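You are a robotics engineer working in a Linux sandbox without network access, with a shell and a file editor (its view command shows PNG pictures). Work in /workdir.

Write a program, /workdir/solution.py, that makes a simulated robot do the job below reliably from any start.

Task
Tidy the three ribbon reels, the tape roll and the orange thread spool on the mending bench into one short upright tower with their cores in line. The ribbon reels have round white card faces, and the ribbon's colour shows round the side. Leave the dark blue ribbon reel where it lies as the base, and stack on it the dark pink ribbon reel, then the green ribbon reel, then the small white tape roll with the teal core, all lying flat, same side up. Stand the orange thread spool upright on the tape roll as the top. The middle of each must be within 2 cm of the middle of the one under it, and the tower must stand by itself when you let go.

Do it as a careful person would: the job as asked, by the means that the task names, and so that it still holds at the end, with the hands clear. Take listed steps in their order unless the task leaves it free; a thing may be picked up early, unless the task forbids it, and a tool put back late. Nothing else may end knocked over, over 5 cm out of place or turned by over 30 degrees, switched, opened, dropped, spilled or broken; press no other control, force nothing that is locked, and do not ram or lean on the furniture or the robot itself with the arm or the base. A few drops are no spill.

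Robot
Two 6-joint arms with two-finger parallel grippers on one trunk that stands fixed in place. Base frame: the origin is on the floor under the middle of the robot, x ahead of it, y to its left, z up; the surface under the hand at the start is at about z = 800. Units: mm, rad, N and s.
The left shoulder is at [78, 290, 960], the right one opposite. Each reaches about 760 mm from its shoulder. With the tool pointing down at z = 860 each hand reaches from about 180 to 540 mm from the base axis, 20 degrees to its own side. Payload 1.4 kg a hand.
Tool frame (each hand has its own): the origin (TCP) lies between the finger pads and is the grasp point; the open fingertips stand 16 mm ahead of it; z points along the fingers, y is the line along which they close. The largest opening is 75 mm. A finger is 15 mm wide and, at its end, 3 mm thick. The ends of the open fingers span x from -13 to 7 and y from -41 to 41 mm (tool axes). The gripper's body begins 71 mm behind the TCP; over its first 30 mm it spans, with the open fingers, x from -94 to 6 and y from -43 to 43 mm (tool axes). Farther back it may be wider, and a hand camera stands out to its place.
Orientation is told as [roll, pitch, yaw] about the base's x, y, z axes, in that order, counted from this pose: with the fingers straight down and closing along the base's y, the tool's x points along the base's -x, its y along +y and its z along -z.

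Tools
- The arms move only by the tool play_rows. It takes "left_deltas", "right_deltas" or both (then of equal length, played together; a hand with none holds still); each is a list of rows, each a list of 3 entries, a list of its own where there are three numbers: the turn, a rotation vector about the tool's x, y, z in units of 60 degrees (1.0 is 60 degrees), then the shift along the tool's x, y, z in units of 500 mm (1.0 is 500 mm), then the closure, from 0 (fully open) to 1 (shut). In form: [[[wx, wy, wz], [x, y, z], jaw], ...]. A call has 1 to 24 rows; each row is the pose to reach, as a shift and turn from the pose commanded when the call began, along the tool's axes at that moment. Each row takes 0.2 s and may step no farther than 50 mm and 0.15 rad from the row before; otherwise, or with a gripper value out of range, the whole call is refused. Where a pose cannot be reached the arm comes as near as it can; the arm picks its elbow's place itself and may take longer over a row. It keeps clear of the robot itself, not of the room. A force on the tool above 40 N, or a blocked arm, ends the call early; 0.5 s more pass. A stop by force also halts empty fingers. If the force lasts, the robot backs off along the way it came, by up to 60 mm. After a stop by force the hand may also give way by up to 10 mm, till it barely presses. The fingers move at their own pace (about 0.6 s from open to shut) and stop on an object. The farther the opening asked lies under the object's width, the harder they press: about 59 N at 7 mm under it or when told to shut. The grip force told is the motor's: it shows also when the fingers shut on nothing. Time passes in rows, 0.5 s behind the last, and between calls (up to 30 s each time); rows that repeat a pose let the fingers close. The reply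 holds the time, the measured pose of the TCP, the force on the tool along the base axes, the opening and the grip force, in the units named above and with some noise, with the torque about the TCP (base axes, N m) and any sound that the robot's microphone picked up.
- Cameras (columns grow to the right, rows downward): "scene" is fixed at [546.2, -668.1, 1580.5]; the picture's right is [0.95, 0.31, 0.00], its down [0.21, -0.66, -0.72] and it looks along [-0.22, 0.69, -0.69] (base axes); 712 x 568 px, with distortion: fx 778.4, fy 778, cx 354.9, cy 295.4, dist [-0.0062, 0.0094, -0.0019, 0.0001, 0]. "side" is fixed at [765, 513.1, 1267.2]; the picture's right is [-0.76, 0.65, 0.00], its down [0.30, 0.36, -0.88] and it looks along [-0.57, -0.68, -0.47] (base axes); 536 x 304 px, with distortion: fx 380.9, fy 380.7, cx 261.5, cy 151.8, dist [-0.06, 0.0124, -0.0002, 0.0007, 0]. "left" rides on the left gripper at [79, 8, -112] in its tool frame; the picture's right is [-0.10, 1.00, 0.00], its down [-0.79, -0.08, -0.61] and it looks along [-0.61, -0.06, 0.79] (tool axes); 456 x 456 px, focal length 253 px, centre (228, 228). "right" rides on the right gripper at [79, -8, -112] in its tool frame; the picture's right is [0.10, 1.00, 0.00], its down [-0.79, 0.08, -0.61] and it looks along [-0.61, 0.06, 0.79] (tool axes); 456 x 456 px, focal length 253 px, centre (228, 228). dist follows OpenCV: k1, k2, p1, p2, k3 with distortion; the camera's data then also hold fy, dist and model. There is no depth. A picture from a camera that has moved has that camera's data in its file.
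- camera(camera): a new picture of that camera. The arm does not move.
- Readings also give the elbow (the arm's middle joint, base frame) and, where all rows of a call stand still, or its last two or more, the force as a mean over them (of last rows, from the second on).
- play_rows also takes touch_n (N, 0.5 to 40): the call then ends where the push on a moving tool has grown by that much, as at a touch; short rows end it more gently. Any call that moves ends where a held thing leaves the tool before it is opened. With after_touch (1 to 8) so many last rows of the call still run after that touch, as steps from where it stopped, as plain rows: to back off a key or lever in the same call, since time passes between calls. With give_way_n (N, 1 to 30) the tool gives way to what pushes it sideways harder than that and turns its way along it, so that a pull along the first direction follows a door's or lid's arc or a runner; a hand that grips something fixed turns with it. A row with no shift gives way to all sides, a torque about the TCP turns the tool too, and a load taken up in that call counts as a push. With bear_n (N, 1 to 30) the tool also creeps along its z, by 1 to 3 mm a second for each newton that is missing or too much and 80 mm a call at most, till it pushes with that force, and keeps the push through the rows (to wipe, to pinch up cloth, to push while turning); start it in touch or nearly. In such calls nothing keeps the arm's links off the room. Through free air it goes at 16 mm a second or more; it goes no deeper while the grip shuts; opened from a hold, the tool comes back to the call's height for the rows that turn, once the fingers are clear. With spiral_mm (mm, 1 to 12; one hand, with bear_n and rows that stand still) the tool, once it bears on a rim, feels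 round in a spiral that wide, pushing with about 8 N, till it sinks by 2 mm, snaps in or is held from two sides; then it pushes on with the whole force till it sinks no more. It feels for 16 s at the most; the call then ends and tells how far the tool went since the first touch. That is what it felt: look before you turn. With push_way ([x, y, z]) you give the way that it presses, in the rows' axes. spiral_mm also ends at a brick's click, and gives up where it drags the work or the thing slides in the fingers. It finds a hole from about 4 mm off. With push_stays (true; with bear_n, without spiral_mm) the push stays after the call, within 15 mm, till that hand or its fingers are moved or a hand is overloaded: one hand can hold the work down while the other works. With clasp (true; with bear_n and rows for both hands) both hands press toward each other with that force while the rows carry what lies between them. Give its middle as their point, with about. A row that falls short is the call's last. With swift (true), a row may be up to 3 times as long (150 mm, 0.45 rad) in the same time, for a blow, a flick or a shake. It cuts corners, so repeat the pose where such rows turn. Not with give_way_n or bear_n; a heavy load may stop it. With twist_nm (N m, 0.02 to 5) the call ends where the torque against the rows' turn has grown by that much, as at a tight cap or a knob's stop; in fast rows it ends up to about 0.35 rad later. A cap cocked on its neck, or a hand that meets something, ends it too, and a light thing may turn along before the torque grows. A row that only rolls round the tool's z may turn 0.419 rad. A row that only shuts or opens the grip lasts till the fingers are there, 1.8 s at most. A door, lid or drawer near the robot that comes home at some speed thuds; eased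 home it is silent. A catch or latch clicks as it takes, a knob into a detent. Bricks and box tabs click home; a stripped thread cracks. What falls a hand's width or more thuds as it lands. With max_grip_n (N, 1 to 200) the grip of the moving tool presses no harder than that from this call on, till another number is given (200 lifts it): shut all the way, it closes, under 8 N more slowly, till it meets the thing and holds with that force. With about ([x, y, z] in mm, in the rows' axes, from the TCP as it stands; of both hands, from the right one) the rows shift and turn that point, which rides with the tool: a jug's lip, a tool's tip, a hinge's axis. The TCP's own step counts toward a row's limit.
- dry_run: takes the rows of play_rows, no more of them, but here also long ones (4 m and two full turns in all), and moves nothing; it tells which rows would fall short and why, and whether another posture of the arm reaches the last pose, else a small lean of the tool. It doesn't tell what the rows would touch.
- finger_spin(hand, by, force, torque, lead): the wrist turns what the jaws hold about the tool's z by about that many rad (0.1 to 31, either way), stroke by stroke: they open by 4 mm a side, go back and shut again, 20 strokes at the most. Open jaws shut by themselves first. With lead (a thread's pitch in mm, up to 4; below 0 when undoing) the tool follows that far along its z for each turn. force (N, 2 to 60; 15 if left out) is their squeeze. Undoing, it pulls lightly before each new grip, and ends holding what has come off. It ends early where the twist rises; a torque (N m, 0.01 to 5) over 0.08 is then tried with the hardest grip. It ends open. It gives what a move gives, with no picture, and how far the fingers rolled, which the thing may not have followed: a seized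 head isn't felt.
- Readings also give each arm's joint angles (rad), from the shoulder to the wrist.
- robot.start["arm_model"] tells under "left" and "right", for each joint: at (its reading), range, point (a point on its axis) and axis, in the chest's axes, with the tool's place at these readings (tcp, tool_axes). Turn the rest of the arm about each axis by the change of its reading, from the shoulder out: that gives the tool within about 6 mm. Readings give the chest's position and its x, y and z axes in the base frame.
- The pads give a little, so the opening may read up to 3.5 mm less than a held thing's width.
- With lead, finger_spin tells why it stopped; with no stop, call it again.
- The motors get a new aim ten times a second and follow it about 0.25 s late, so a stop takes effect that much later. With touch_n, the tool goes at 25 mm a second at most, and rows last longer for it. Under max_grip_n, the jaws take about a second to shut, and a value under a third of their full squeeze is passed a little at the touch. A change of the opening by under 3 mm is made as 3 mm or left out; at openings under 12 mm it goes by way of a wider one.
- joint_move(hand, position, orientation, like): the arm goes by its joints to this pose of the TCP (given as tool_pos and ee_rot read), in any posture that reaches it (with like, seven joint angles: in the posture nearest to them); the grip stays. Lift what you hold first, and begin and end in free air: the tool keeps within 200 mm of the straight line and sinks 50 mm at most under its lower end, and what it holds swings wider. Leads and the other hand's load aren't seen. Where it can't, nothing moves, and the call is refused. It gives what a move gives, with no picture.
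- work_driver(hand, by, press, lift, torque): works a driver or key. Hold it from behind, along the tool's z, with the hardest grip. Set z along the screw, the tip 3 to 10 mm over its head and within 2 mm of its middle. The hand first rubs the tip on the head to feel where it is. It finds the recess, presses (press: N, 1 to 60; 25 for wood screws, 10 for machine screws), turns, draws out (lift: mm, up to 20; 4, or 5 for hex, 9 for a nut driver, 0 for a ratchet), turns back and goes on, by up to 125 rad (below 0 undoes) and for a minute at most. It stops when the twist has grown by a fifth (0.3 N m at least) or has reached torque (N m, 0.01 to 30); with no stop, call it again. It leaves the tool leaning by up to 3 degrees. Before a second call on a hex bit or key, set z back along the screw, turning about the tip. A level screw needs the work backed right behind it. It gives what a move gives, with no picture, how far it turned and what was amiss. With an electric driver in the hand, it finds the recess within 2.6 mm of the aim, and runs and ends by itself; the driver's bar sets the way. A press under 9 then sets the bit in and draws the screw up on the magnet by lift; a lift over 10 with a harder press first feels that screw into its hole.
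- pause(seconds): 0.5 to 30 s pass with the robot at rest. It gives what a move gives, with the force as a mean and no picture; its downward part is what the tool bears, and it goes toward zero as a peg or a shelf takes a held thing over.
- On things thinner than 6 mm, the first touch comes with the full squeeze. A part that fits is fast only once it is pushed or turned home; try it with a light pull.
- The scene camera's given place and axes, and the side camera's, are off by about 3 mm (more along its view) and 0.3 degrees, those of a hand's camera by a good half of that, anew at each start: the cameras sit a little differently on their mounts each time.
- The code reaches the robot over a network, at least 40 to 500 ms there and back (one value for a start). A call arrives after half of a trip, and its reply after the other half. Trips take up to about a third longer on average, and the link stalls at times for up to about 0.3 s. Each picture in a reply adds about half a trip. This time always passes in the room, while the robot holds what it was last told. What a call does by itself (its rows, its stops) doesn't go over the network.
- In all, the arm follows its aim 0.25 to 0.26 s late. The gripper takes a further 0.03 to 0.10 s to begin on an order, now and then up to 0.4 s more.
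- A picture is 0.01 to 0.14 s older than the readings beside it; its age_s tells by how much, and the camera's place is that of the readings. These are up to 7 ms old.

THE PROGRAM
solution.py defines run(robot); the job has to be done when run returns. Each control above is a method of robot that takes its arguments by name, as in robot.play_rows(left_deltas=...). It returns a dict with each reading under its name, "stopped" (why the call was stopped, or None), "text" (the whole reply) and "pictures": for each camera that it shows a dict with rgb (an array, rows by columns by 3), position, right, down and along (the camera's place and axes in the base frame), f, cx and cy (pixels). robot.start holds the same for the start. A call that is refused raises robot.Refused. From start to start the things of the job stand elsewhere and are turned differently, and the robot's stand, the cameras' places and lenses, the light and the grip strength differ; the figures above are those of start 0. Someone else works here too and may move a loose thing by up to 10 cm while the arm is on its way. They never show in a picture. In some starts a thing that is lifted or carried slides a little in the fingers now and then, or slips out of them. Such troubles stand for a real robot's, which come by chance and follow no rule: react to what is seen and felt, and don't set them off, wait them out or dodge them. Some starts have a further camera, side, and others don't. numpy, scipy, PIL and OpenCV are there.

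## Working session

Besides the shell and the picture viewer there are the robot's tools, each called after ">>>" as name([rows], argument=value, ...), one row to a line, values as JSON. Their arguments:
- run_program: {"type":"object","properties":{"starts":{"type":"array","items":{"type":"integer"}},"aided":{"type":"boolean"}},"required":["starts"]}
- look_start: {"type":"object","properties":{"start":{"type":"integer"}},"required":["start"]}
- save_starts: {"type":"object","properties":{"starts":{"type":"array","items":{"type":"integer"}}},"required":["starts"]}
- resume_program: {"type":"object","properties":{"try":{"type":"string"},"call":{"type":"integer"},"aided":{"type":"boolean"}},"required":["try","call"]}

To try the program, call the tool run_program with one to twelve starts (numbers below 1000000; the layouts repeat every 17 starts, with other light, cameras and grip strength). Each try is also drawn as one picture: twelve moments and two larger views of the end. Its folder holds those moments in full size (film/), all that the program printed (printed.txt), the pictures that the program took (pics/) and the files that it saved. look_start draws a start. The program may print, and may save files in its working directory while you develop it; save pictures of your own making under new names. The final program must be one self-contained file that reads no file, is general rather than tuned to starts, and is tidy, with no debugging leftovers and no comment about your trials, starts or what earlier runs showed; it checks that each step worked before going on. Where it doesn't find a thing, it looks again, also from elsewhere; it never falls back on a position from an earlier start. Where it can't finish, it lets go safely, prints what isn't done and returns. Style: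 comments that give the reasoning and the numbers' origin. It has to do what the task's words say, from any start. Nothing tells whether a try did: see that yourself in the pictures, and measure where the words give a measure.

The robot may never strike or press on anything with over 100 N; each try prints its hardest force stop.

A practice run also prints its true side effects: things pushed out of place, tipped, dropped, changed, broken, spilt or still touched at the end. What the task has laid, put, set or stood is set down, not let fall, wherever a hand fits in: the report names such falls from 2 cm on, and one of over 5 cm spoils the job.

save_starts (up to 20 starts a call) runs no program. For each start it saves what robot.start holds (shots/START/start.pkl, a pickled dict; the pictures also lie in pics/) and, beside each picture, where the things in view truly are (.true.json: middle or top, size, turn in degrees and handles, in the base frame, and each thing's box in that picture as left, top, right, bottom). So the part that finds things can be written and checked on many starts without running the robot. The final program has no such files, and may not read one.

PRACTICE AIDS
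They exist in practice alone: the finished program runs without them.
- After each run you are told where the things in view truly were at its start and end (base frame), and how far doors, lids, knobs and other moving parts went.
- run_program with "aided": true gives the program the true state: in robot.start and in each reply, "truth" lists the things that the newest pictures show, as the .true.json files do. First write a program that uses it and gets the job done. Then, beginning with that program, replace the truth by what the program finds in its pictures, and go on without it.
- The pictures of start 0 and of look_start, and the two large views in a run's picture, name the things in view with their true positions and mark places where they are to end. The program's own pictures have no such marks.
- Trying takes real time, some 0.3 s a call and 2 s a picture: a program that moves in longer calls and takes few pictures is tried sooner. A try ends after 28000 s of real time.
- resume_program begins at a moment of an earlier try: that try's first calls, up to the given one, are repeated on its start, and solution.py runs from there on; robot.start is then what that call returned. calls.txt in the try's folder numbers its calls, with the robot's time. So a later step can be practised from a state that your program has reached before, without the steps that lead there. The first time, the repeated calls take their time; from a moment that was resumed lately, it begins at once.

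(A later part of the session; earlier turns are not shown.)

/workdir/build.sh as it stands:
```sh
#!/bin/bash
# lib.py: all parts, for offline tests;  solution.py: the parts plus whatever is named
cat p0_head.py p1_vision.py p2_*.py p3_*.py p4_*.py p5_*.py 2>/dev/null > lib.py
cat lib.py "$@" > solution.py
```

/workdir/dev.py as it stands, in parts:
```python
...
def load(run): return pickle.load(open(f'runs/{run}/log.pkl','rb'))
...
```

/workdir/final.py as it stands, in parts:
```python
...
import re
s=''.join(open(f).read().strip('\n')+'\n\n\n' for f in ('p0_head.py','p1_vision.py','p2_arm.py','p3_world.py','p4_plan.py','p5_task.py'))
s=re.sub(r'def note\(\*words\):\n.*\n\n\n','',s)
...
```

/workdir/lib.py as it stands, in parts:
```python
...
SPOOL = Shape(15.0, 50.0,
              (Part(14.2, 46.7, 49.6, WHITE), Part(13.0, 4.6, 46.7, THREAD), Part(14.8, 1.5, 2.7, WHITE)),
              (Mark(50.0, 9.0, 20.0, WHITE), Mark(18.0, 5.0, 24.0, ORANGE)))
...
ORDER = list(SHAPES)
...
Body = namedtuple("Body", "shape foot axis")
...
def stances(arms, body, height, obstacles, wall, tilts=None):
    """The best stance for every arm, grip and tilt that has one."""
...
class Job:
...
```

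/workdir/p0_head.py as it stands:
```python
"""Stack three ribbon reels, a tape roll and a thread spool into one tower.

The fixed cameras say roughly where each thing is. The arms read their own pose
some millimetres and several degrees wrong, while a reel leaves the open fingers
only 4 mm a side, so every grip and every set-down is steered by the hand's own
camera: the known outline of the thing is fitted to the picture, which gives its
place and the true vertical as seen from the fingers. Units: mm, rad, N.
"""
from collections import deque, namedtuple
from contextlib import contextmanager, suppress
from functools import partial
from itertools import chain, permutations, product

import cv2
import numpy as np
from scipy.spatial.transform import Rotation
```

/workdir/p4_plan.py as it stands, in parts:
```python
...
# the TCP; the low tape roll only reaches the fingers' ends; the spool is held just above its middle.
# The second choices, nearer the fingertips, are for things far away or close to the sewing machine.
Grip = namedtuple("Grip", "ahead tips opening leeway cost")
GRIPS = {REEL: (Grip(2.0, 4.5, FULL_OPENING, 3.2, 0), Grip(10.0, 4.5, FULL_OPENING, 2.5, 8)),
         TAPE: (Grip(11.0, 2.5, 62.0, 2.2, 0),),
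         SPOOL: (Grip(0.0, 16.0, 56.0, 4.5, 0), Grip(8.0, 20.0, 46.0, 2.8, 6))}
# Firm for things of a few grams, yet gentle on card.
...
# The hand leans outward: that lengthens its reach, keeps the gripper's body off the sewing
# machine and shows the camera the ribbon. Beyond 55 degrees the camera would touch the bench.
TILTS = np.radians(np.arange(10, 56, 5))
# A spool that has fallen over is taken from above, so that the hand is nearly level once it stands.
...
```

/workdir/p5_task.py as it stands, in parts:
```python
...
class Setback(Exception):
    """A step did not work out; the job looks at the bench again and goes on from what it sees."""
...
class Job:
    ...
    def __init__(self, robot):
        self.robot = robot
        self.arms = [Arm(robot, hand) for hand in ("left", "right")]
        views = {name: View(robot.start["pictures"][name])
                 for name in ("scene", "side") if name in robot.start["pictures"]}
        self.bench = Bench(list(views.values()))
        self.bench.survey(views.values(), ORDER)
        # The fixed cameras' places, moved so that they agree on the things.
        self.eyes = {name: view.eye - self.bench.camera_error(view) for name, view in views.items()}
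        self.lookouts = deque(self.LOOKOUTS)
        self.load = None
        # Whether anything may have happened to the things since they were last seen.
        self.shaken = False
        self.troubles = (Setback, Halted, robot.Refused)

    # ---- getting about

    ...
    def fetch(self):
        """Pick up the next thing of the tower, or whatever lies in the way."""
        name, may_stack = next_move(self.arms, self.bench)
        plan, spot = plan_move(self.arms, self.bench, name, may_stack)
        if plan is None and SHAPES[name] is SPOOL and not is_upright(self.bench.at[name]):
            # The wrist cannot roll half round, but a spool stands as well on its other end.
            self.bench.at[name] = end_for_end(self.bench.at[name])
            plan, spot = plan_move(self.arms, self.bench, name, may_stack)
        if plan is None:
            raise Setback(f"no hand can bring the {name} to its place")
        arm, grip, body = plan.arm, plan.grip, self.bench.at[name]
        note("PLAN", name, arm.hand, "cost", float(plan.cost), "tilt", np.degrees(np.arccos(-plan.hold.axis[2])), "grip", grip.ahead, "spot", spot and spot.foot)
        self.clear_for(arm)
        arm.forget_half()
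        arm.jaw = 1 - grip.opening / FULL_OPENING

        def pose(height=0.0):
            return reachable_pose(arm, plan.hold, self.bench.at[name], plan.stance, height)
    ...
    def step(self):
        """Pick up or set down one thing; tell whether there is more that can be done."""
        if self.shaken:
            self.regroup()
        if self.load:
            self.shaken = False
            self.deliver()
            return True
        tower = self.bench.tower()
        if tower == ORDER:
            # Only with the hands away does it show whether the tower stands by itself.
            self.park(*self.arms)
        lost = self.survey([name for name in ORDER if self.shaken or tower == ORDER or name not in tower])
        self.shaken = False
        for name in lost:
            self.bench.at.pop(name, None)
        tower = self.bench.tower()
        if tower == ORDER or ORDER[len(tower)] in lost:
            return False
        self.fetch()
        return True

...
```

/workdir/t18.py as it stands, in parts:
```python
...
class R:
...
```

```bash
cd /workdir && cat > t20.py <<'EOF'
from t18 import *
from multiprocessing import Pool
def one(k):
    j=L.Job(R(pickle.load(open('shots/777001/start.pkl','rb')))); b=j.bench
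    shape=getattr(L,k); T=np.radians(np.arange(35,66,5)); out=[k]
    for x in (660,675,690,700,710):
        row=[]
        for y in range(-150,151,30):
            body=L.Body(shape,np.array([x,y,800.]),L.UP)
            s=L.stances(j.arms,body,65,[b.at['blue reel']],b.wall,T)
            if s:
                key=min(s,key=lambda q:s[q].cost+q[1].cost); row.append('%2d/%2d c%2d'%(key[1].ahead,round(np.degrees(key[2])),s[key].cost+key[1].cost))
            else: row.append('    --   ')
        out.append('%d '%x+' | '.join(row))
    return '\n'.join(out)
if __name__=='__main__':
    for o in Pool(2).imap(one,['REEL','TAPE']): print(o,flush=True)
EOF
python3 t20.py
```

```text
REEL
660  2/40 c 0 |  2/45 c 0 |  2/45 c 0 |  2/45 c 0 |  2/50 c 3 |  2/50 c 5 |  2/50 c 4 |  2/45 c 0 |  2/45 c 0 |  2/45 c 0 |  2/40 c 0
675  2/45 c 0 |  2/45 c 0 |  2/45 c 1 |  2/50 c 3 |  2/50 c 5 | 10/50 c18 |  2/50 c 6 |  2/50 c 4 |  2/45 c 1 |  2/45 c 0 |  2/45 c 0
690  2/45 c 0 |  2/50 c 3 |  2/50 c 3 |  2/50 c 7 | 10/50 c19 |     --    | 10/50 c20 |  2/50 c 8 |  2/50 c 4 |  2/45 c 3 |  2/45 c 0
700  2/50 c 3 |  2/50 c 3 |  2/50 c 6 |  2/50 c15 |     --    |     --    |     --    |  2/50 c16 |  2/50 c 7 |  2/50 c 4 |  2/50 c 4
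710  2/50 c 4 |  2/50 c 9 | 10/50 c17 |     --    |     --    |     --    |     --    |     --    |  2/50 c17 |  2/50 c 9 |  2/50 c 5
TAPE
660 11/40 c 0 | 11/40 c 0 | 11/45 c 0 | 11/45 c 0 | 11/45 c 1 | 11/50 c 5 | 11/45 c 1 | 11/45 c 0 | 11/45 c 0 | 11/40 c 0 | 11/40 c 0
675 11/45 c 0 | 11/45 c 0 | 11/45 c 0 | 11/45 c 2 | 11/50 c 5 | 11/50 c11 | 11/50 c 6 | 11/45 c 2 | 11/45 c 0 | 11/45 c 0 | 11/45 c 0
690 11/45 c 0 | 11/45 c 0 | 11/45 c 5 | 11/50 c 6 | 11/50 c12 |     --    | 11/50 c13 | 11/50 c 7 | 11/45 c 5 | 11/45 c 0 | 11/45 c 0
700 11/45 c 1 | 11/50 c 5 | 11/50 c 5 | 11/50 c10 |     --    |     --    |     --    | 11/50 c11 | 11/50 c 7 | 11/45 c 5 | 11/45 c 1
710 11/50 c 5 | 11/50 c 6 | 11/50 c10 |     --    |     --    |     --    |     --    |     --    | 11/50 c11 | 11/50 c 7 | 11/50 c 6
```

```bash
cd /workdir && cat ed.py && python3 - <<'EOF'
def sub(f,a,b):
    s=open(f).read(); assert s.count(a)==1,(f,a,s.count(a)); open(f,'w').write(s.replace(a,b))
sub('p4_plan.py','''# The second choices, nearer the fingertips, are for things far away or close to the sewing machine.
''','''# The later choices, nearer the fingertips, are for things far away or close to the sewing machine.
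# Every 8 mm higher on the spool lets the hand lean about 4 degrees more, which adds 13 mm of reach.
''')
sub('p4_plan.py','''         SPOOL: (Grip(0.0, 16.0, 56.0, 4.5, 0), Grip(8.0, 20.0, 46.0, 2.8, 6))}''',
'''         SPOOL: (Grip(0.0, 16.0, 56.0, 4.5, 0), Grip(8.0, 20.0, 46.0, 2.8, 6),
                 Grip(8.0, 28.0, 46.0, 2.8, 12), Grip(11.0, 36.0, 42.0, 2.2, 22))}''')
sub('p4_plan.py','''Beyond 55 degrees the camera would touch the bench.
TILTS = np.radians(np.arange(10, 56, 5))''','''Beyond 65 degrees the camera would touch the bench at any grip.
TILTS = np.radians(np.arange(10, 66, 5))''')
sub('p5_task.py','''        self.shaken = False
        self.troubles =''','''        self.shaken = False
        # How often in a row no way was found to move the next thing.
        self.impasses = 0
        self.troubles =''')
sub('p5_task.py','''        if plan is None:
            raise Setback(f"no hand''','''        self.impasses = 0 if plan else self.impasses + 1
        if plan is None:
            raise Setback(f"no hand''')
sub('p5_task.py','''        if tower == ORDER or ORDER[len(tower)] in lost:
''','''        if tower == ORDER or ORDER[len(tower)] in lost or self.impasses >= 3:
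''')
EOF
cat > force3.py <<'EOF'


_stances = stances
GRIPS[SPOOL] = GRIPS[SPOOL][2:3]
def stances(arms, body, height, obstacles, wall, tilts=None):
    if body.shape is SPOOL and tilts is None:
        tilts = TILTS[-2:-1]
    return _stances(arms, body, height, obstacles, wall, tilts)
EOF
sed 's/\[2:3\]/[3:4]/; s/\[-2:-1\]/[-1:]/' force3.py > force4.py; ./build.sh force3.py; python3 -c "import solution as s; print(s.GRIPS[s.SPOOL])"; grep -n "Beyond 65" -B1 -A1 p4_plan.py
```

```text
def sub(path, *pairs):
    p=open(path).read()
    for a,b in pairs:
        assert p.count(a)==1,(path,p.count(a),a)
        p=p.replace(a,b)
    open(path,'w').write(p)
def between(path,a,b,new):
    p=open(path).read(); i=p.index(a); j=p.index(b,i) if b else len(p)
    open(path,'w').write(p[:i]+new+p[j:])
(Grip(ahead=8.0, tips=28.0, opening=46.0, leeway=2.8, cost=12),)
18-# The hand leans outward: that lengthens its reach, keeps the gripper's body off the sewing
19:# machine and shows the camera the ribbon. Beyond 65 degrees the camera would touch the bench at any grip.
20-TILTS = np.radians(np.arange(10, 66, 5))
```

>>> run_program(starts=[16,11,1,13])

```text
start 16: the program ran to its end; ended at 178 s after 114 calls; force stops 0; side effects: none; picture: runs/017_start16/film.png
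truly, at the start (base frame, mm): ribbon reel middle [610.0, -123.0, 812.0], turned 64.0 degrees; ribbon reel middle [498.0, 5.0, 812.0], turned 34.0 degrees; ribbon reel middle [441.0, 153.0, 812.0], turned -41.0 degrees; surgical tape roll middle [631.0, 140.0, 806.0], turned -166.0 degrees; thread spool middle [701.0, -109.0, 825.0], turned -154.0 degrees
truly, at the end (base frame, mm): ribbon reel middle [494.0, 4.0, 836.0], turned 81.0 degrees; ribbon reel middle [498.0, 5.0, 812.0], turned 34.0 degrees; ribbon reel middle [493.0, 4.0, 860.0], turned -54.0 degrees; surgical tape roll middle [492.0, 4.0, 878.0], turned 175.0 degrees; thread spool middle [494.0, 6.0, 910.0], turned -136.0 degrees; leather tag middle [680.0, -390.0, 802.0], turned 87.0 degrees
truly, parts that move: mending chest top right drawer slides from 0 (shut) to 384 (open) mm: 0 at the start, 0 to 0 on the way, 0 at the end; sewing machine power switch turns from 0 (shut) to 36 (open) degrees: -0 at the start, -0 to -0 on the way, -0 at the end; sewing speed dial turns from 0 (shut) to 120 (open) degrees: 60 at the start, 60 to 60 on the way, 60 at the end; sewing start button slides from 0 (shut) to 3 (open) mm: -0 at the start, -0 to -0 on the way, -0 at the end; bobbin winder lever turns from 0 (shut) to 36 (open) degrees: -0 at the start, -0 to -0 on the way, -0 at the end; sewing machine handwheel turns from 0 (shut) to 360 (open) degrees: 0 at the start, 0 to 0 on the way, 0 at the end; presser foot slides from 0 (shut) to 26 (open) mm: 0.1 at the start, 0.1 to 0.1 on the way, 0.1 at the end; eyelet press plunger slides from 0 (shut) to 29 (open) mm: -0 at the start, -0 to -0 on the way, -0 at the end
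9 89
survey {'spool': [698, -105, 800], 'tape ': [630, 142, 800], 'blue ': [497, 9, 800], 'pink ': [495, 6, 824], 'green': [496, 9, 848]} []
PLAN tape roll left cost 0.2 tilt 30.0 grip 11.0 spot None
  see tape roll off [ 3.7  3.3 -0. ] lean [-0.7 -0.   0. ] sup 99 74
  see tape roll off [-0.7 -0.9  0.5] lean [ 0.  0. -0.] sup 100 75
   miss [1.2 1.3 2. ]
  see tape roll off [-0.7 -2.6  0.3] lean [ 0.  0. -0.] sup 100 75
   miss [2.9 1.9 2. ]
  see tape roll off [-0.3 -0.   0.8] lean [ 0.  0. -0.] sup 97 73
   miss [-1.2  0.  -5.7]
  see tape roll off [-0.3  0.1 -0.9] lean [ 0.  0. -0.] sup 99 74
   miss [ 1.6 -0.4  2.9]
  see tape roll off [ 0.2 -0.   1. ] lean [ 0.   0.1 -0. ] sup 97 73
   miss [-0.  -0.6 -3.3]
  see tape roll off [-0.1 -0.2 -0.1] lean [ 0.  0. -0.] sup 99 74
   miss [-0.3 -0.7  0.7]
  held off [-1.   0.3 -0.8] lean [-0.2 -0.6  0. ] sup 91 91 68 w 41.1
  held off [-0. -0. -0.] lean [-0.3 -0.8  0. ] sup 89 89 48 w 41.1
  see green reel off [-3.8 -6.2 -1.2] lean [ 0.5  0.1 -0. ] sup 97 71
  held off [-0.  0. -0.] lean [-0.2 -0.2  0. ] sup 89 89 47 w 41.1
  see green reel off [-0.7  0.1 -0.5] lean [-0.1  0.   0. ] sup 99 70
   miss [-1.3  0.2 -0.5]
  held off [-0.  0. -0.] lean [-0.  0.  0.] sup 96 96 46 w 41.1
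   down [-2.  -0.5  1.3]
   down [-2.  -0.5  1.3]
  measure tape roll [ 2.2 -1.1  1.3] sup 100 45
survey {'spool': [698, -105, 800], 'blue ': [497, 9, 800], 'pink ': [495, 6, 824], 'green': [496, 9, 848], 'tape ': [496, 8, 872]} []
PLAN spool right cost 21.5 tilt 60.0 grip 8.0 spot None
  see spool off [-0.  -1.8  1.2] lean [ 1.3 -0.   0. ] sup 91 77
  see spool off [ 0.3 -0.3 -0.4] lean [ 0.1  0.  -0. ] sup 89 76
   miss [0.5 0.4 1.8]
  see spool off [ 1.4 -0.1 -0.2] lean [-0. -0.  0.] sup 86 76
   miss [-1.4  0.6 -0.3]
  held off [-0.   0.1  0.2] lean [ 0.4 -0.4  0. ] sup 95 95 84 w 29.1
  held off [-0.  0. -0.] lean [ 0.4 -0.6  0. ] sup 89 89 76 w 29.1
  see green reel off [-4.  -0.1  0. ] lean [-0.2 -0.3  0. ] sup 97 65
  measure tape roll [-0.2  0.8  0.5] sup 100 50
  held off [-0.  0. -0.] lean [ 0.4 -0.7  0. ] sup 94 94 80 w 29.1
  see green reel off [ 0.6  0.7 -0.8] lean [-0.1  0.1  0. ] sup 99 82
   miss [-2.4  1.  -1.6]
  held off [-0.  0. -0.] lean [ 0.   0.1 -0. ] sup 91 91 64 w 29.1
   down [-0.3 -1.8 -0.1]
   down [-0.3 -1.8 -0.1]
  measure spool [-2.7  0.4  1.4] sup 97 65
survey {'blue ': [497, 9, 800], 'pink ': [495, 6, 824], 'green': [496, 9, 848], 'tape ': [496, 9, 872], 'spool': [494, 8, 885]} []
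The tower stands.

start 11: the program ran to its end; ended at 212 s after 130 calls; force stops 0; side effects: none; picture: runs/017_start11/film.png
truly, at the start (base frame, mm): ribbon reel middle [535.0, -103.0, 812.0], turned -26.0 degrees; ribbon reel middle [542.0, -10.0, 812.0], turned 2.0 degrees; ribbon reel middle [559.0, 113.0, 812.0], turned -73.0 degrees; surgical tape roll middle [641.0, 120.0, 806.0], turned -150.0 degrees; thread spool middle [662.0, 19.0, 825.0], turned 148.0 degrees; empty bobbin middle [650.0, -260.0, 806.0], turned 90.0 degrees; sewing speed dial middle [722.0, -145.0, 1010.0], turned to 60.0 degrees (shut 0.0, open 120.0); leather tag middle [630.0, -340.0, 802.0], turned 87.0 degrees; sewing machine power switch middle [721.0, -145.0, 882.0], turned to -0.0 degrees (shut 0.0, open 36.0); cloth patch middle [656.0, 303.0, 801.0], its own corners [[720.0, 234.0, 801.0], [723.0, 362.0, 802.0], [596.0, 370.0, 803.0], [593.0, 242.0, 802.0]], 100% lying open
truly, at the end (base frame, mm): ribbon reel middle [538.0, -13.0, 836.0], turned -28.0 degrees; ribbon reel middle [542.0, -10.0, 812.0], turned 2.0 degrees; ribbon reel middle [536.0, -9.0, 860.0], turned -96.0 degrees; surgical tape roll middle [539.0, -10.0, 878.0], turned -176.0 degrees; thread spool middle [541.0, -11.0, 910.0], turned 130.0 degrees; leather tag middle [630.0, -340.0, 802.0], turned 87.0 degrees; notions chest top left drawer middle [520.0, -528.0, 634.0], slid to 0.0 (shut 0.0, open 384.0); empty bobbin middle [650.0, -260.0, 806.0], turned 90.0 degrees; eyelet press plunger middle [730.0, -440.0, 984.0], slid to -0.0 (shut 0.0, open 29.0)
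truly, parts that move: sewing speed dial turns from 0 (shut) to 120 (open) degrees: 60 at the start, 60 to 60 on the way, 60 at the end; sewing machine power switch turns from 0 (shut) to 36 (open) degrees: -0 at the start, -0 to -0 on the way, -0 at the end; notions chest top left drawer slides from 0 (shut) to 384 (open) mm: 0 at the start, 0 to 0 on the way, 0 at the end; eyelet press plunger slides from 0 (shut) to 29 (open) mm: -0 at the start, -0 to -0 on the way, -0 at the end; sewing start button slides from 0 (shut) to 3 (open) mm: -0 at the start, -0 to -0 on the way, -0 at the end; presser foot slides from 0 (shut) to 26 (open) mm: 0.1 at the start, 0.1 to 0.1 on the way, 0.1 at the end; bobbin winder turns from 0 (shut) to 360 (open) degrees: 0 at the start, 0 to 0 on the way, 0 at the end; bobbin winder lever turns from 0 (shut) to 36 (open) degrees: -0 at the start, -0 to -0 on the way, -0 at the end
.5  0.2 -0.2] sup 98 87
survey {'tape ': [641, 113, 800], 'blue ': [541, -18, 800], 'spool': [479, 50, 800], 'pink ': [537, -21, 824], 'green': [536, -19, 848]} []
PLAN tape roll left cost 0.9 tilt 40.0 grip 11.0 spot None
  see tape roll off [ 1.3  6.  -1.5] lean [-1.4 -0.5  0. ] sup 100 75
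  see tape roll off [ 0.  -0.1  0.6] lean [-0.  0.  0.] sup 100 75
   miss [ 2.3 -0.4  3.5]
  see tape roll off [ 0.  -0.4 -0.6] lean [-0.   0.1  0. ] sup 99 74
   miss [3.1 0.4 5.6]
  see tape roll off [-1.3 -2.1  0.6] lean [-0.   0.1  0. ] sup 97 73
   miss [ 0.4  1.2 -2.1]
  held off [-0.5  0.1  0.2] lean [-0.2 -0.5  0. ] sup 85 85 64 w 40.7
  held off [-0. -0. -0.] lean [-0.3 -0.7  0. ] sup 79 79 57 w 40.7
  see green reel off [ 3.2  8.6 -0.7] lean [ 1.  -0.1  0. ] sup 96 94
  held off [-0. -0. -0.] lean [-0.5  0.   0. ] sup 93 93 53 w 40.7
  see green reel off [ 1.3  1.9 -0.8] lean [ 0.1  0.  -0. ] sup 89 74
   miss [-1.3 -1.3  1.8]
  held off [ 0.  0. -0.] lean [ 0.2  0.5 -0. ] sup 87 87 46 w 40.7
   down [0.8 0.8 1.5]
   down [0.8 0.8 1.5]
  measure tape roll [-0.  -1.2  1.4] sup 96 48
survey {'blue ': [541, -18, 800], 'spool': [479, 50, 800], 'pink ': [537, -21, 824], 'green': [536, -19, 848], 'tape ': [537, -20, 872]} []
PLAN spool left cost 20.9 tilt 60.0 grip 8.0 spot None
  see spool off [ 6.3  4.4 -7.2] lean [-1.9 -3.3  0. ] sup 87 66
  see spool off [-3.2  1.2 -0.2] lean [-0. -0.  0.] sup 95 69
   miss [ 1.9  0.8 -1.5]
  see spool off [-3.2 -1.  -0.3] lean [ 0.  0. -0.] sup 86 65
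   miss [3.1 1.2 1.2]
  see spool off [-0.1  1.1  0.5] lean [-0.  0.  0.] sup 89 68
   miss [ 0.9  1.1 -1.1]
  held off [-2.   1.4  0.2] lean [ 0.   0.1 -0. ] sup 74 74 54 w 29.3
  held off [ 0.  0. -0.] lean [-0.1 -0.   0. ] sup 79 79 67 w 29.3
  see green reel off [7.6 4.8 2.7] lean [ 2.  3. -0.] sup 89 48
  measure tape roll [1.1 0.1 0.7] sup 98 49
  held off [-0. -0. -0.] lean [-0.3 -0.4  0. ] sup 80 80 63 w 29.3
  see green reel off [ 2.4  0.4 -0.7] lean [ 0.1  0.1 -0. ] sup 95 80
   miss [-3.8 -1.9 -4.2]
  held off [ 0. -0. -0.] lean [-0.6 -0.8  0. ] sup 82 82 70 w 29.3
  see green reel off [ 0.4  0.  -0.2] lean [ 0.1  0.1 -0. ] sup 90 73
   miss [-1.1 -0.2 -2. ]
  held off [-0. -0. -0.] lean [-0.1 -0.3  0. ] sup 78 78 54 w 29.3
   down [-1.4  0.6  0.3]
   down [-1.4  0.6  0.3]
  measure spool [0.  0.2 1.4] sup 85 57
survey {'blue ': [541, -18, 800], 'pink ': [537, -21, 824], 'green': [536, -19, 848], 'tape ': [538, -20, 872], 'spool': [537, -18, 885]} []
The tower stands.

start 1: the program ran to its end; ended at 210 s after 122 calls; force stops 0; side effects: none; picture: runs/017_start1/film.png
truly, at the start (base frame, mm): ribbon reel middle [417.0, -60.0, 812.0], turned -178.0 degrees; ribbon reel middle [526.0, -7.0, 812.0], turned -34.0 degrees; ribbon reel middle [430.0, 237.0, 812.0], turned 155.0 degrees; surgical tape roll middle [550.0, 154.0, 806.0], turned -13.0 degrees; thread spool middle [692.0, -112.0, 825.0], turned -136.0 degrees
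truly, at the end (base frame, mm): ribbon reel middle [529.0, -9.0, 836.0], turned -167.0 degrees; ribbon reel middle [526.0, -7.0, 812.0], turned -34.0 degrees; ribbon reel middle [531.0, -11.0, 860.0], turned 131.0 degrees; surgical tape roll middle [531.0, -11.0, 878.0], turned -30.0 degrees; thread spool middle [532.0, -11.0, 910.0], turned -116.0 degrees; tailor chalk middle [643.0, 429.0, 803.0], turned 110.0 degrees
truly, parts that move: sewing machine power switch turns from 0 (shut) to 36 (open) degrees: -0 at the start, -0 to -0 on the way, -0 at the end; sewing speed dial turns from 0 (shut) to 120 (open) degrees: 60 at the start, 60 to 60 on the way, 60 at the end; sewing start button slides from 0 (shut) to 3 (open) mm: -0 at the start, -0 to -0 on the way, -0 at the end; presser foot slides from 0 (shut) to 26 (open) mm: 0.1 at the start, 0.1 to 0.1 on the way, 0.1 at the end; mending chest top right drawer slides from 0 (shut) to 384 (open) mm: 0 at the start, 0 to 0 on the way, 0 at the end; bobbin winder lever turns from 0 (shut) to 36 (open) degrees: -0 at the start, -0 to -0 on the way, -0 at the end; eyelet press plunger slides from 0 (shut) to 29 (open) mm: -0 at the start, -0 to -0 on the way, -0 at the end; sewing machine handwheel turns from 0 (shut) to 360 (open) degrees: 0 at the start, 0 to 0 on the way, 0 at the end
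e roll off [0.2 0.3 0.8] lean [ 0.  0. -0.] sup 100 75
   miss [-2.1 -1.5 -3.4]
  see tape roll off [1.  2.4 0.3] lean [ 0.  0. -0.] sup 100 75
   miss [-2.4 -1.4 -3.8]
  see tape roll off [-0.5 -0.1 -1.1] lean [ 0.  0. -0.] sup 97 73
   miss [1.1 0.5 1.6]
  held off [-0.6  0.2  0.5] lean [-0.3 -1.3  0. ] sup 95 95 71 w 40.9
  held off [-0. -0. -0.] lean [ 0.   0.3 -0. ] sup 93 93 56 w 40.9
  see green reel off [ -1.9 -11.1   1.6] lean [ 0.4  0.2 -0. ] sup 95 75
  held off [-0. -0. -0.] lean [ 0.3  0.4 -0. ] sup 90 90 47 w 40.9
  see green reel off [-0.2 -0.4  0.1] lean [ 0.  0. -0.] sup 99 67
   miss [1.8 0.3 2.6]
  held off [0. 0. 0.] lean [ 0.  -0.1  0. ] sup 95 95 41 w 40.9
   down [-0.5 -0.9  0.8]
   down [-0.5 -0.9  0.8]
  measure tape roll [1.7 0.2 2. ] sup 100 45
survey {'spool': [689, -108, 800], 'blue ': [523, -3, 800], 'pink ': [526, -5, 824], 'green': [529, -7, 848], 'tape ': [530, -7, 872]} []
PLAN spool right cost 23.3 tilt 60.0 grip 8.0 spot None
  see spool off [-26.8  13.1  -8. ] lean [-2.1  2.5  0. ] sup 30 18
Setback: the spool is not where it was
survey {'blue ': [523, -3, 800], 'pink ': [526, -5, 824], 'green': [529, -7, 848], 'tape ': [530, -7, 872], 'spool': [687, -48, 800]} []
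PLAN spool right cost 23.3 tilt 60.0 grip 8.0 spot None
  see spool off [-0.5  2.9 -0.9] lean [-3.  -1.1  0. ] sup 91 77
  see spool off [ 2.  -2.7 -0.3] lean [-0. -0.  0.] sup 89 76
   miss [-0.4  4.4  1.8]
  see spool off [ 0.1  0.  -0.1] lean [-0.1  0.   0. ] sup 92 78
   miss [ 0.1 -1.1  2. ]
  see spool off [-0.5  2.2  0.2] lean [-0. -0.  0.] sup 91 77
   miss [-0.3 -0.9  1.3]
  held off [-1.3 -0.5 -0.2] lean [ 0.3 -0.2  0. ] sup 88 88 75 w 28.4
  held off [-0.  0. -0.] lean [ 0.2 -0.5  0. ] sup 93 93 80 w 28.4
  see green reel off [ 0.2 -1.4  0.5] lean [-0.1 -0.2  0. ] sup 96 64
  measure tape roll [-0.1  0.3  0.5] sup 100 51
  held off [-0. -0. -0.] lean [ 0.3 -0.8  0. ] sup 90 90 72 w 28.4
  see green reel off [ 2.1 -1.1 -0.7] lean [-0.1  0.1  0. ] sup 100 86
   miss [-3.3  1.9 -4. ]
  held off [ 0. -0. -0.] lean [ 0.6 -1.   0. ] sup 87 87 75 w 28.4
  see green reel off [ 0.1 -0.4 -0.2] lean [-0.1  0.   0. ] sup 100 85
   miss [-0.6  0.2 -0.5]
  held off [ 0. -0. -0.] lean [ 0.1 -0.3  0. ] sup 84 84 59 w 28.4
   down [-0.5 -0.2 -0. ]
   down [-0.5 -0.2 -0. ]
  measure spool [-1.  -1.5  1.2] sup 91 61
survey {'blue ': [523, -3, 800], 'pink ': [526, -5, 824], 'green': [529, -7, 848], 'tape ': [530, -7, 872], 'spool': [528, -9, 885]} []
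The tower stands.

start 13: the program ran to its end; ended at 190 s after 109 calls; force stops 0; side effects: none; picture: runs/017_start13/film.png
truly, at the start (base frame, mm): ribbon reel middle [537.0, -41.0, 812.0], turned -145.0 degrees; ribbon reel middle [641.0, 12.0, 812.0], turned -74.0 degrees; ribbon reel middle [438.0, 113.0, 812.0], turned 175.0 degrees; surgical tape roll middle [629.0, 94.0, 806.0], turned 173.0 degrees; thread spool middle [668.0, -109.0, 825.0], turned 162.0 degrees; sewing speed dial middle [722.0, -145.0, 1010.0], turned to 60.0 degrees (shut 0.0, open 120.0); empty bobbin middle [650.0, -260.0, 806.0], turned 90.0 degrees; sewing machine power switch middle [720.0, -145.0, 882.0], turned to -0.0 degrees (shut 0.0, open 36.0); leather tag middle [630.0, -340.0, 802.0], turned 87.0 degrees
truly, at the end (base frame, mm): ribbon reel middle [643.0, 13.0, 836.0], turned -147.0 degrees; ribbon reel middle [641.0, 12.0, 812.0], turned -74.0 degrees; ribbon reel middle [641.0, 12.0, 860.0], turned 155.0 degrees; surgical tape roll middle [642.0, 10.0, 878.0], turned -174.0 degrees; thread spool middle [644.0, 12.0, 910.0], turned 173.0 degrees; leather tag middle [630.0, -340.0, 802.0], turned 87.0 degrees; mending chest top right drawer middle [520.0, 528.0, 634.0], slid to 0.0 (shut 0.0, open 384.0); notions chest top left drawer middle [520.0, -529.0, 634.0], slid to 0.0 (shut 0.0, open 384.0); empty bobbin middle [650.0, -260.0, 806.0], turned 90.0 degrees; eyelet press plunger middle [730.0, -440.0, 984.0], slid to -0.0 (shut 0.0, open 29.0)
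truly, parts that move: sewing speed dial turns from 0 (shut) to 120 (open) degrees: 60 at the start, 60 to 60 on the way, 60 at the end; sewing machine power switch turns from 0 (shut) to 36 (open) degrees: -0 at the start, -0 to -0 on the way, -0 at the end; mending chest top right drawer slides from 0 (shut) to 384 (open) mm: 0 at the start, 0 to 0 on the way, 0 at the end; sewing start button slides from 0 (shut) to 3 (open) mm: -0 at the start, -0 to -0 on the way, -0 at the end; sewing machine handwheel turns from 0 (shut) to 360 (open) degrees: 0 at the start, 0 to 0 on the way, 0 at the end; presser foot slides from 0 (shut) to 26 (open) mm: 0.1 at the start, 0.1 to 0.1 on the way, 0.1 at the end; bobbin winder turns from 0 (shut) to 360 (open) degrees: 0 at the start, 0 to 0 on the way, 0 at the end; bobbin winder lever turns from 0 (shut) to 36 (open) degrees: -0 at the start, -0 to -0 on the way, -0 at the end
3 90 w 66.2
   down [ 0.  -0.2  0.1]
   down [ 0.  -0.2  0.1]
  measure green reel [-0.1 -1.3  0.7] sup 91 96
survey {'spool': [671, -108, 800], 'tape ': [633, 94, 800], 'blue ': [644, 13, 800], 'pink ': [646, 14, 824], 'green': [646, 13, 848]} []
PLAN tape roll left cost 7.7 tilt 45.0 grip 11.0 spot None
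  see tape roll off [ -1.7   4.9 -16.3] lean [-3.3 -3.1  0. ] sup 100 75
  see tape roll off [-0.3  0.2  1.5] lean [ 0. -0.  0.] sup 99 69
   miss [-0.  -0.4  0.3]
  see tape roll off [ 0.1 -0.1  0.8] lean [ 0.  0. -0.] sup 88 59
   miss [ 1.  -0.1 -0.1]
  held off [-1.7  1.5 -1.8] lean [-0.2 -0.3  0. ] sup 95 95 62 w 41.0
  held off [-0. -0. -0.] lean [ 1.7  2.9 -0. ] sup 79 79 59 w 41.0
  see green reel off [9.  0.9 3.3] lean [-1.4  1.8  0. ] sup 92 97
  held off [-0. -0. -0.] lean [ 2.3  4.7 -0. ] sup 76 76 53 w 41.0
  see green reel off [-0.3 -0.2 -3.1] lean [-0.  -0.1  0. ] sup 82 59
   miss [-1.  -0.9  5.1]
  held off [-0. -0. -0.] lean [ 2.1  4.2 -0. ] sup 76 76 48 w 41.0
  see green reel off [-0.8  0.7  0.1] lean [ 0. -0.  0.] sup 94 82
   miss [-1.  -1.1 -1.5]
  held off [-0. -0. -0.] lean [ 1.   2.2 -0. ] sup 87 87 34 w 41.0
   down [ -1.5   0.8 -10.6]
   down [ -1.5   0.8 -10.6]
  measure tape roll [ 3.7 -2.3  3.3] sup 70 38
survey {'spool': [671, -108, 800], 'blue ': [644, 13, 800], 'pink ': [646, 14, 824], 'green': [646, 13, 848], 'tape ': [649, 12, 872]} []
PLAN spool right cost 23.3 tilt 60.0 grip 8.0 spot None
  see spool off [-4.3 -0.3  1.1] lean [-0.8  0.1  0. ] sup 96 82
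  see spool off [ 0.7 -2.4 -0.8] lean [ 0.  0. -0.] sup 96 82
   miss [0.1 2.2 1.9]
  see spool off [ 0.5 -0.3 -0.2] lean [ 0.  0. -0.] sup 94 80
   miss [-0.4  0.7 -0.2]
  see spool off [0.3 0.9 0.1] lean [ 0.  0. -0.] sup 84 72
   miss [ 0.1 -1.3  0. ]
  held off [-1.8 -0.9 -1.9] lean [ 0.8 -0.6  0. ] sup 69 90 77 w 28.1
  held off [-0.  0. -0.] lean [-0.3 -0.3  0. ] sup 84 84 75 w 28.1
  see green reel off [-5.1  3.   0.4] lean [ 0.3 -0.2  0. ] sup 97 57
  measure tape roll [-0.8 -0.5  0.4] sup 98 49
  held off [ 0.  0. -0.] lean [-0.   0.1  0. ] sup 78 78 69 w 28.1
  see green reel off [ 0.4  0.9 -0.3] lean [-0.   0.1  0. ] sup 94 75
   miss [-0.1 -1.1 -0.1]
  held off [-0.  0. -0.] lean [ 0.1 -0.1  0. ] sup 80 80 60 w 28.1
   down [-0.2  0.7  0.1]
   down [-0.2  0.7  0.1]
  measure spool [ 0.2 -3.6  2. ] sup 99 67
survey {'blue ': [644, 13, 800], 'pink ': [646, 14, 824], 'green': [646, 13, 848], 'tape ': [648, 11, 872], 'spool': [647, 8, 885]} []
The tower stands.
```

```bash
cd /workdir && ./build.sh force4.py; python3 -c "import solution as s; print(s.GRIPS[s.SPOOL])"; cat v4.py; ls runs/017_start1/pics | grep png | tail -14 | tr '\n' ' '
```

```text
(Grip(ahead=11.0, tips=36.0, opening=42.0, leeway=2.2, cost=22),)
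from dev import *
import glob,sys
rd=lambda f:cv2.imread(f)[:,:,::-1].copy()
ims=[]
for d in sorted(glob.glob(f'runs/{sys.argv[1]}_*')):
    f=sorted(glob.glob(d+'/pics/*_left.png')+glob.glob(d+'/pics/*_right.png'))[-1]
    im=cv2.rotate(rd(f)[0:300,108:348],cv2.ROTATE_180).copy(); cv2.putText(im,d[14:],(5,20),0,.6,(255,0,0),2); ims.append(im)
sheet(ims,6,'viz/a.png')
108_right.png 114_scene.png 115_side.png 119_right.png 121_right.png 123_right.png 125_right.png 129_right.png 131_right.png 134_right.png 136_right.png 138_right.png 141_right.png 146_scene.png 
```

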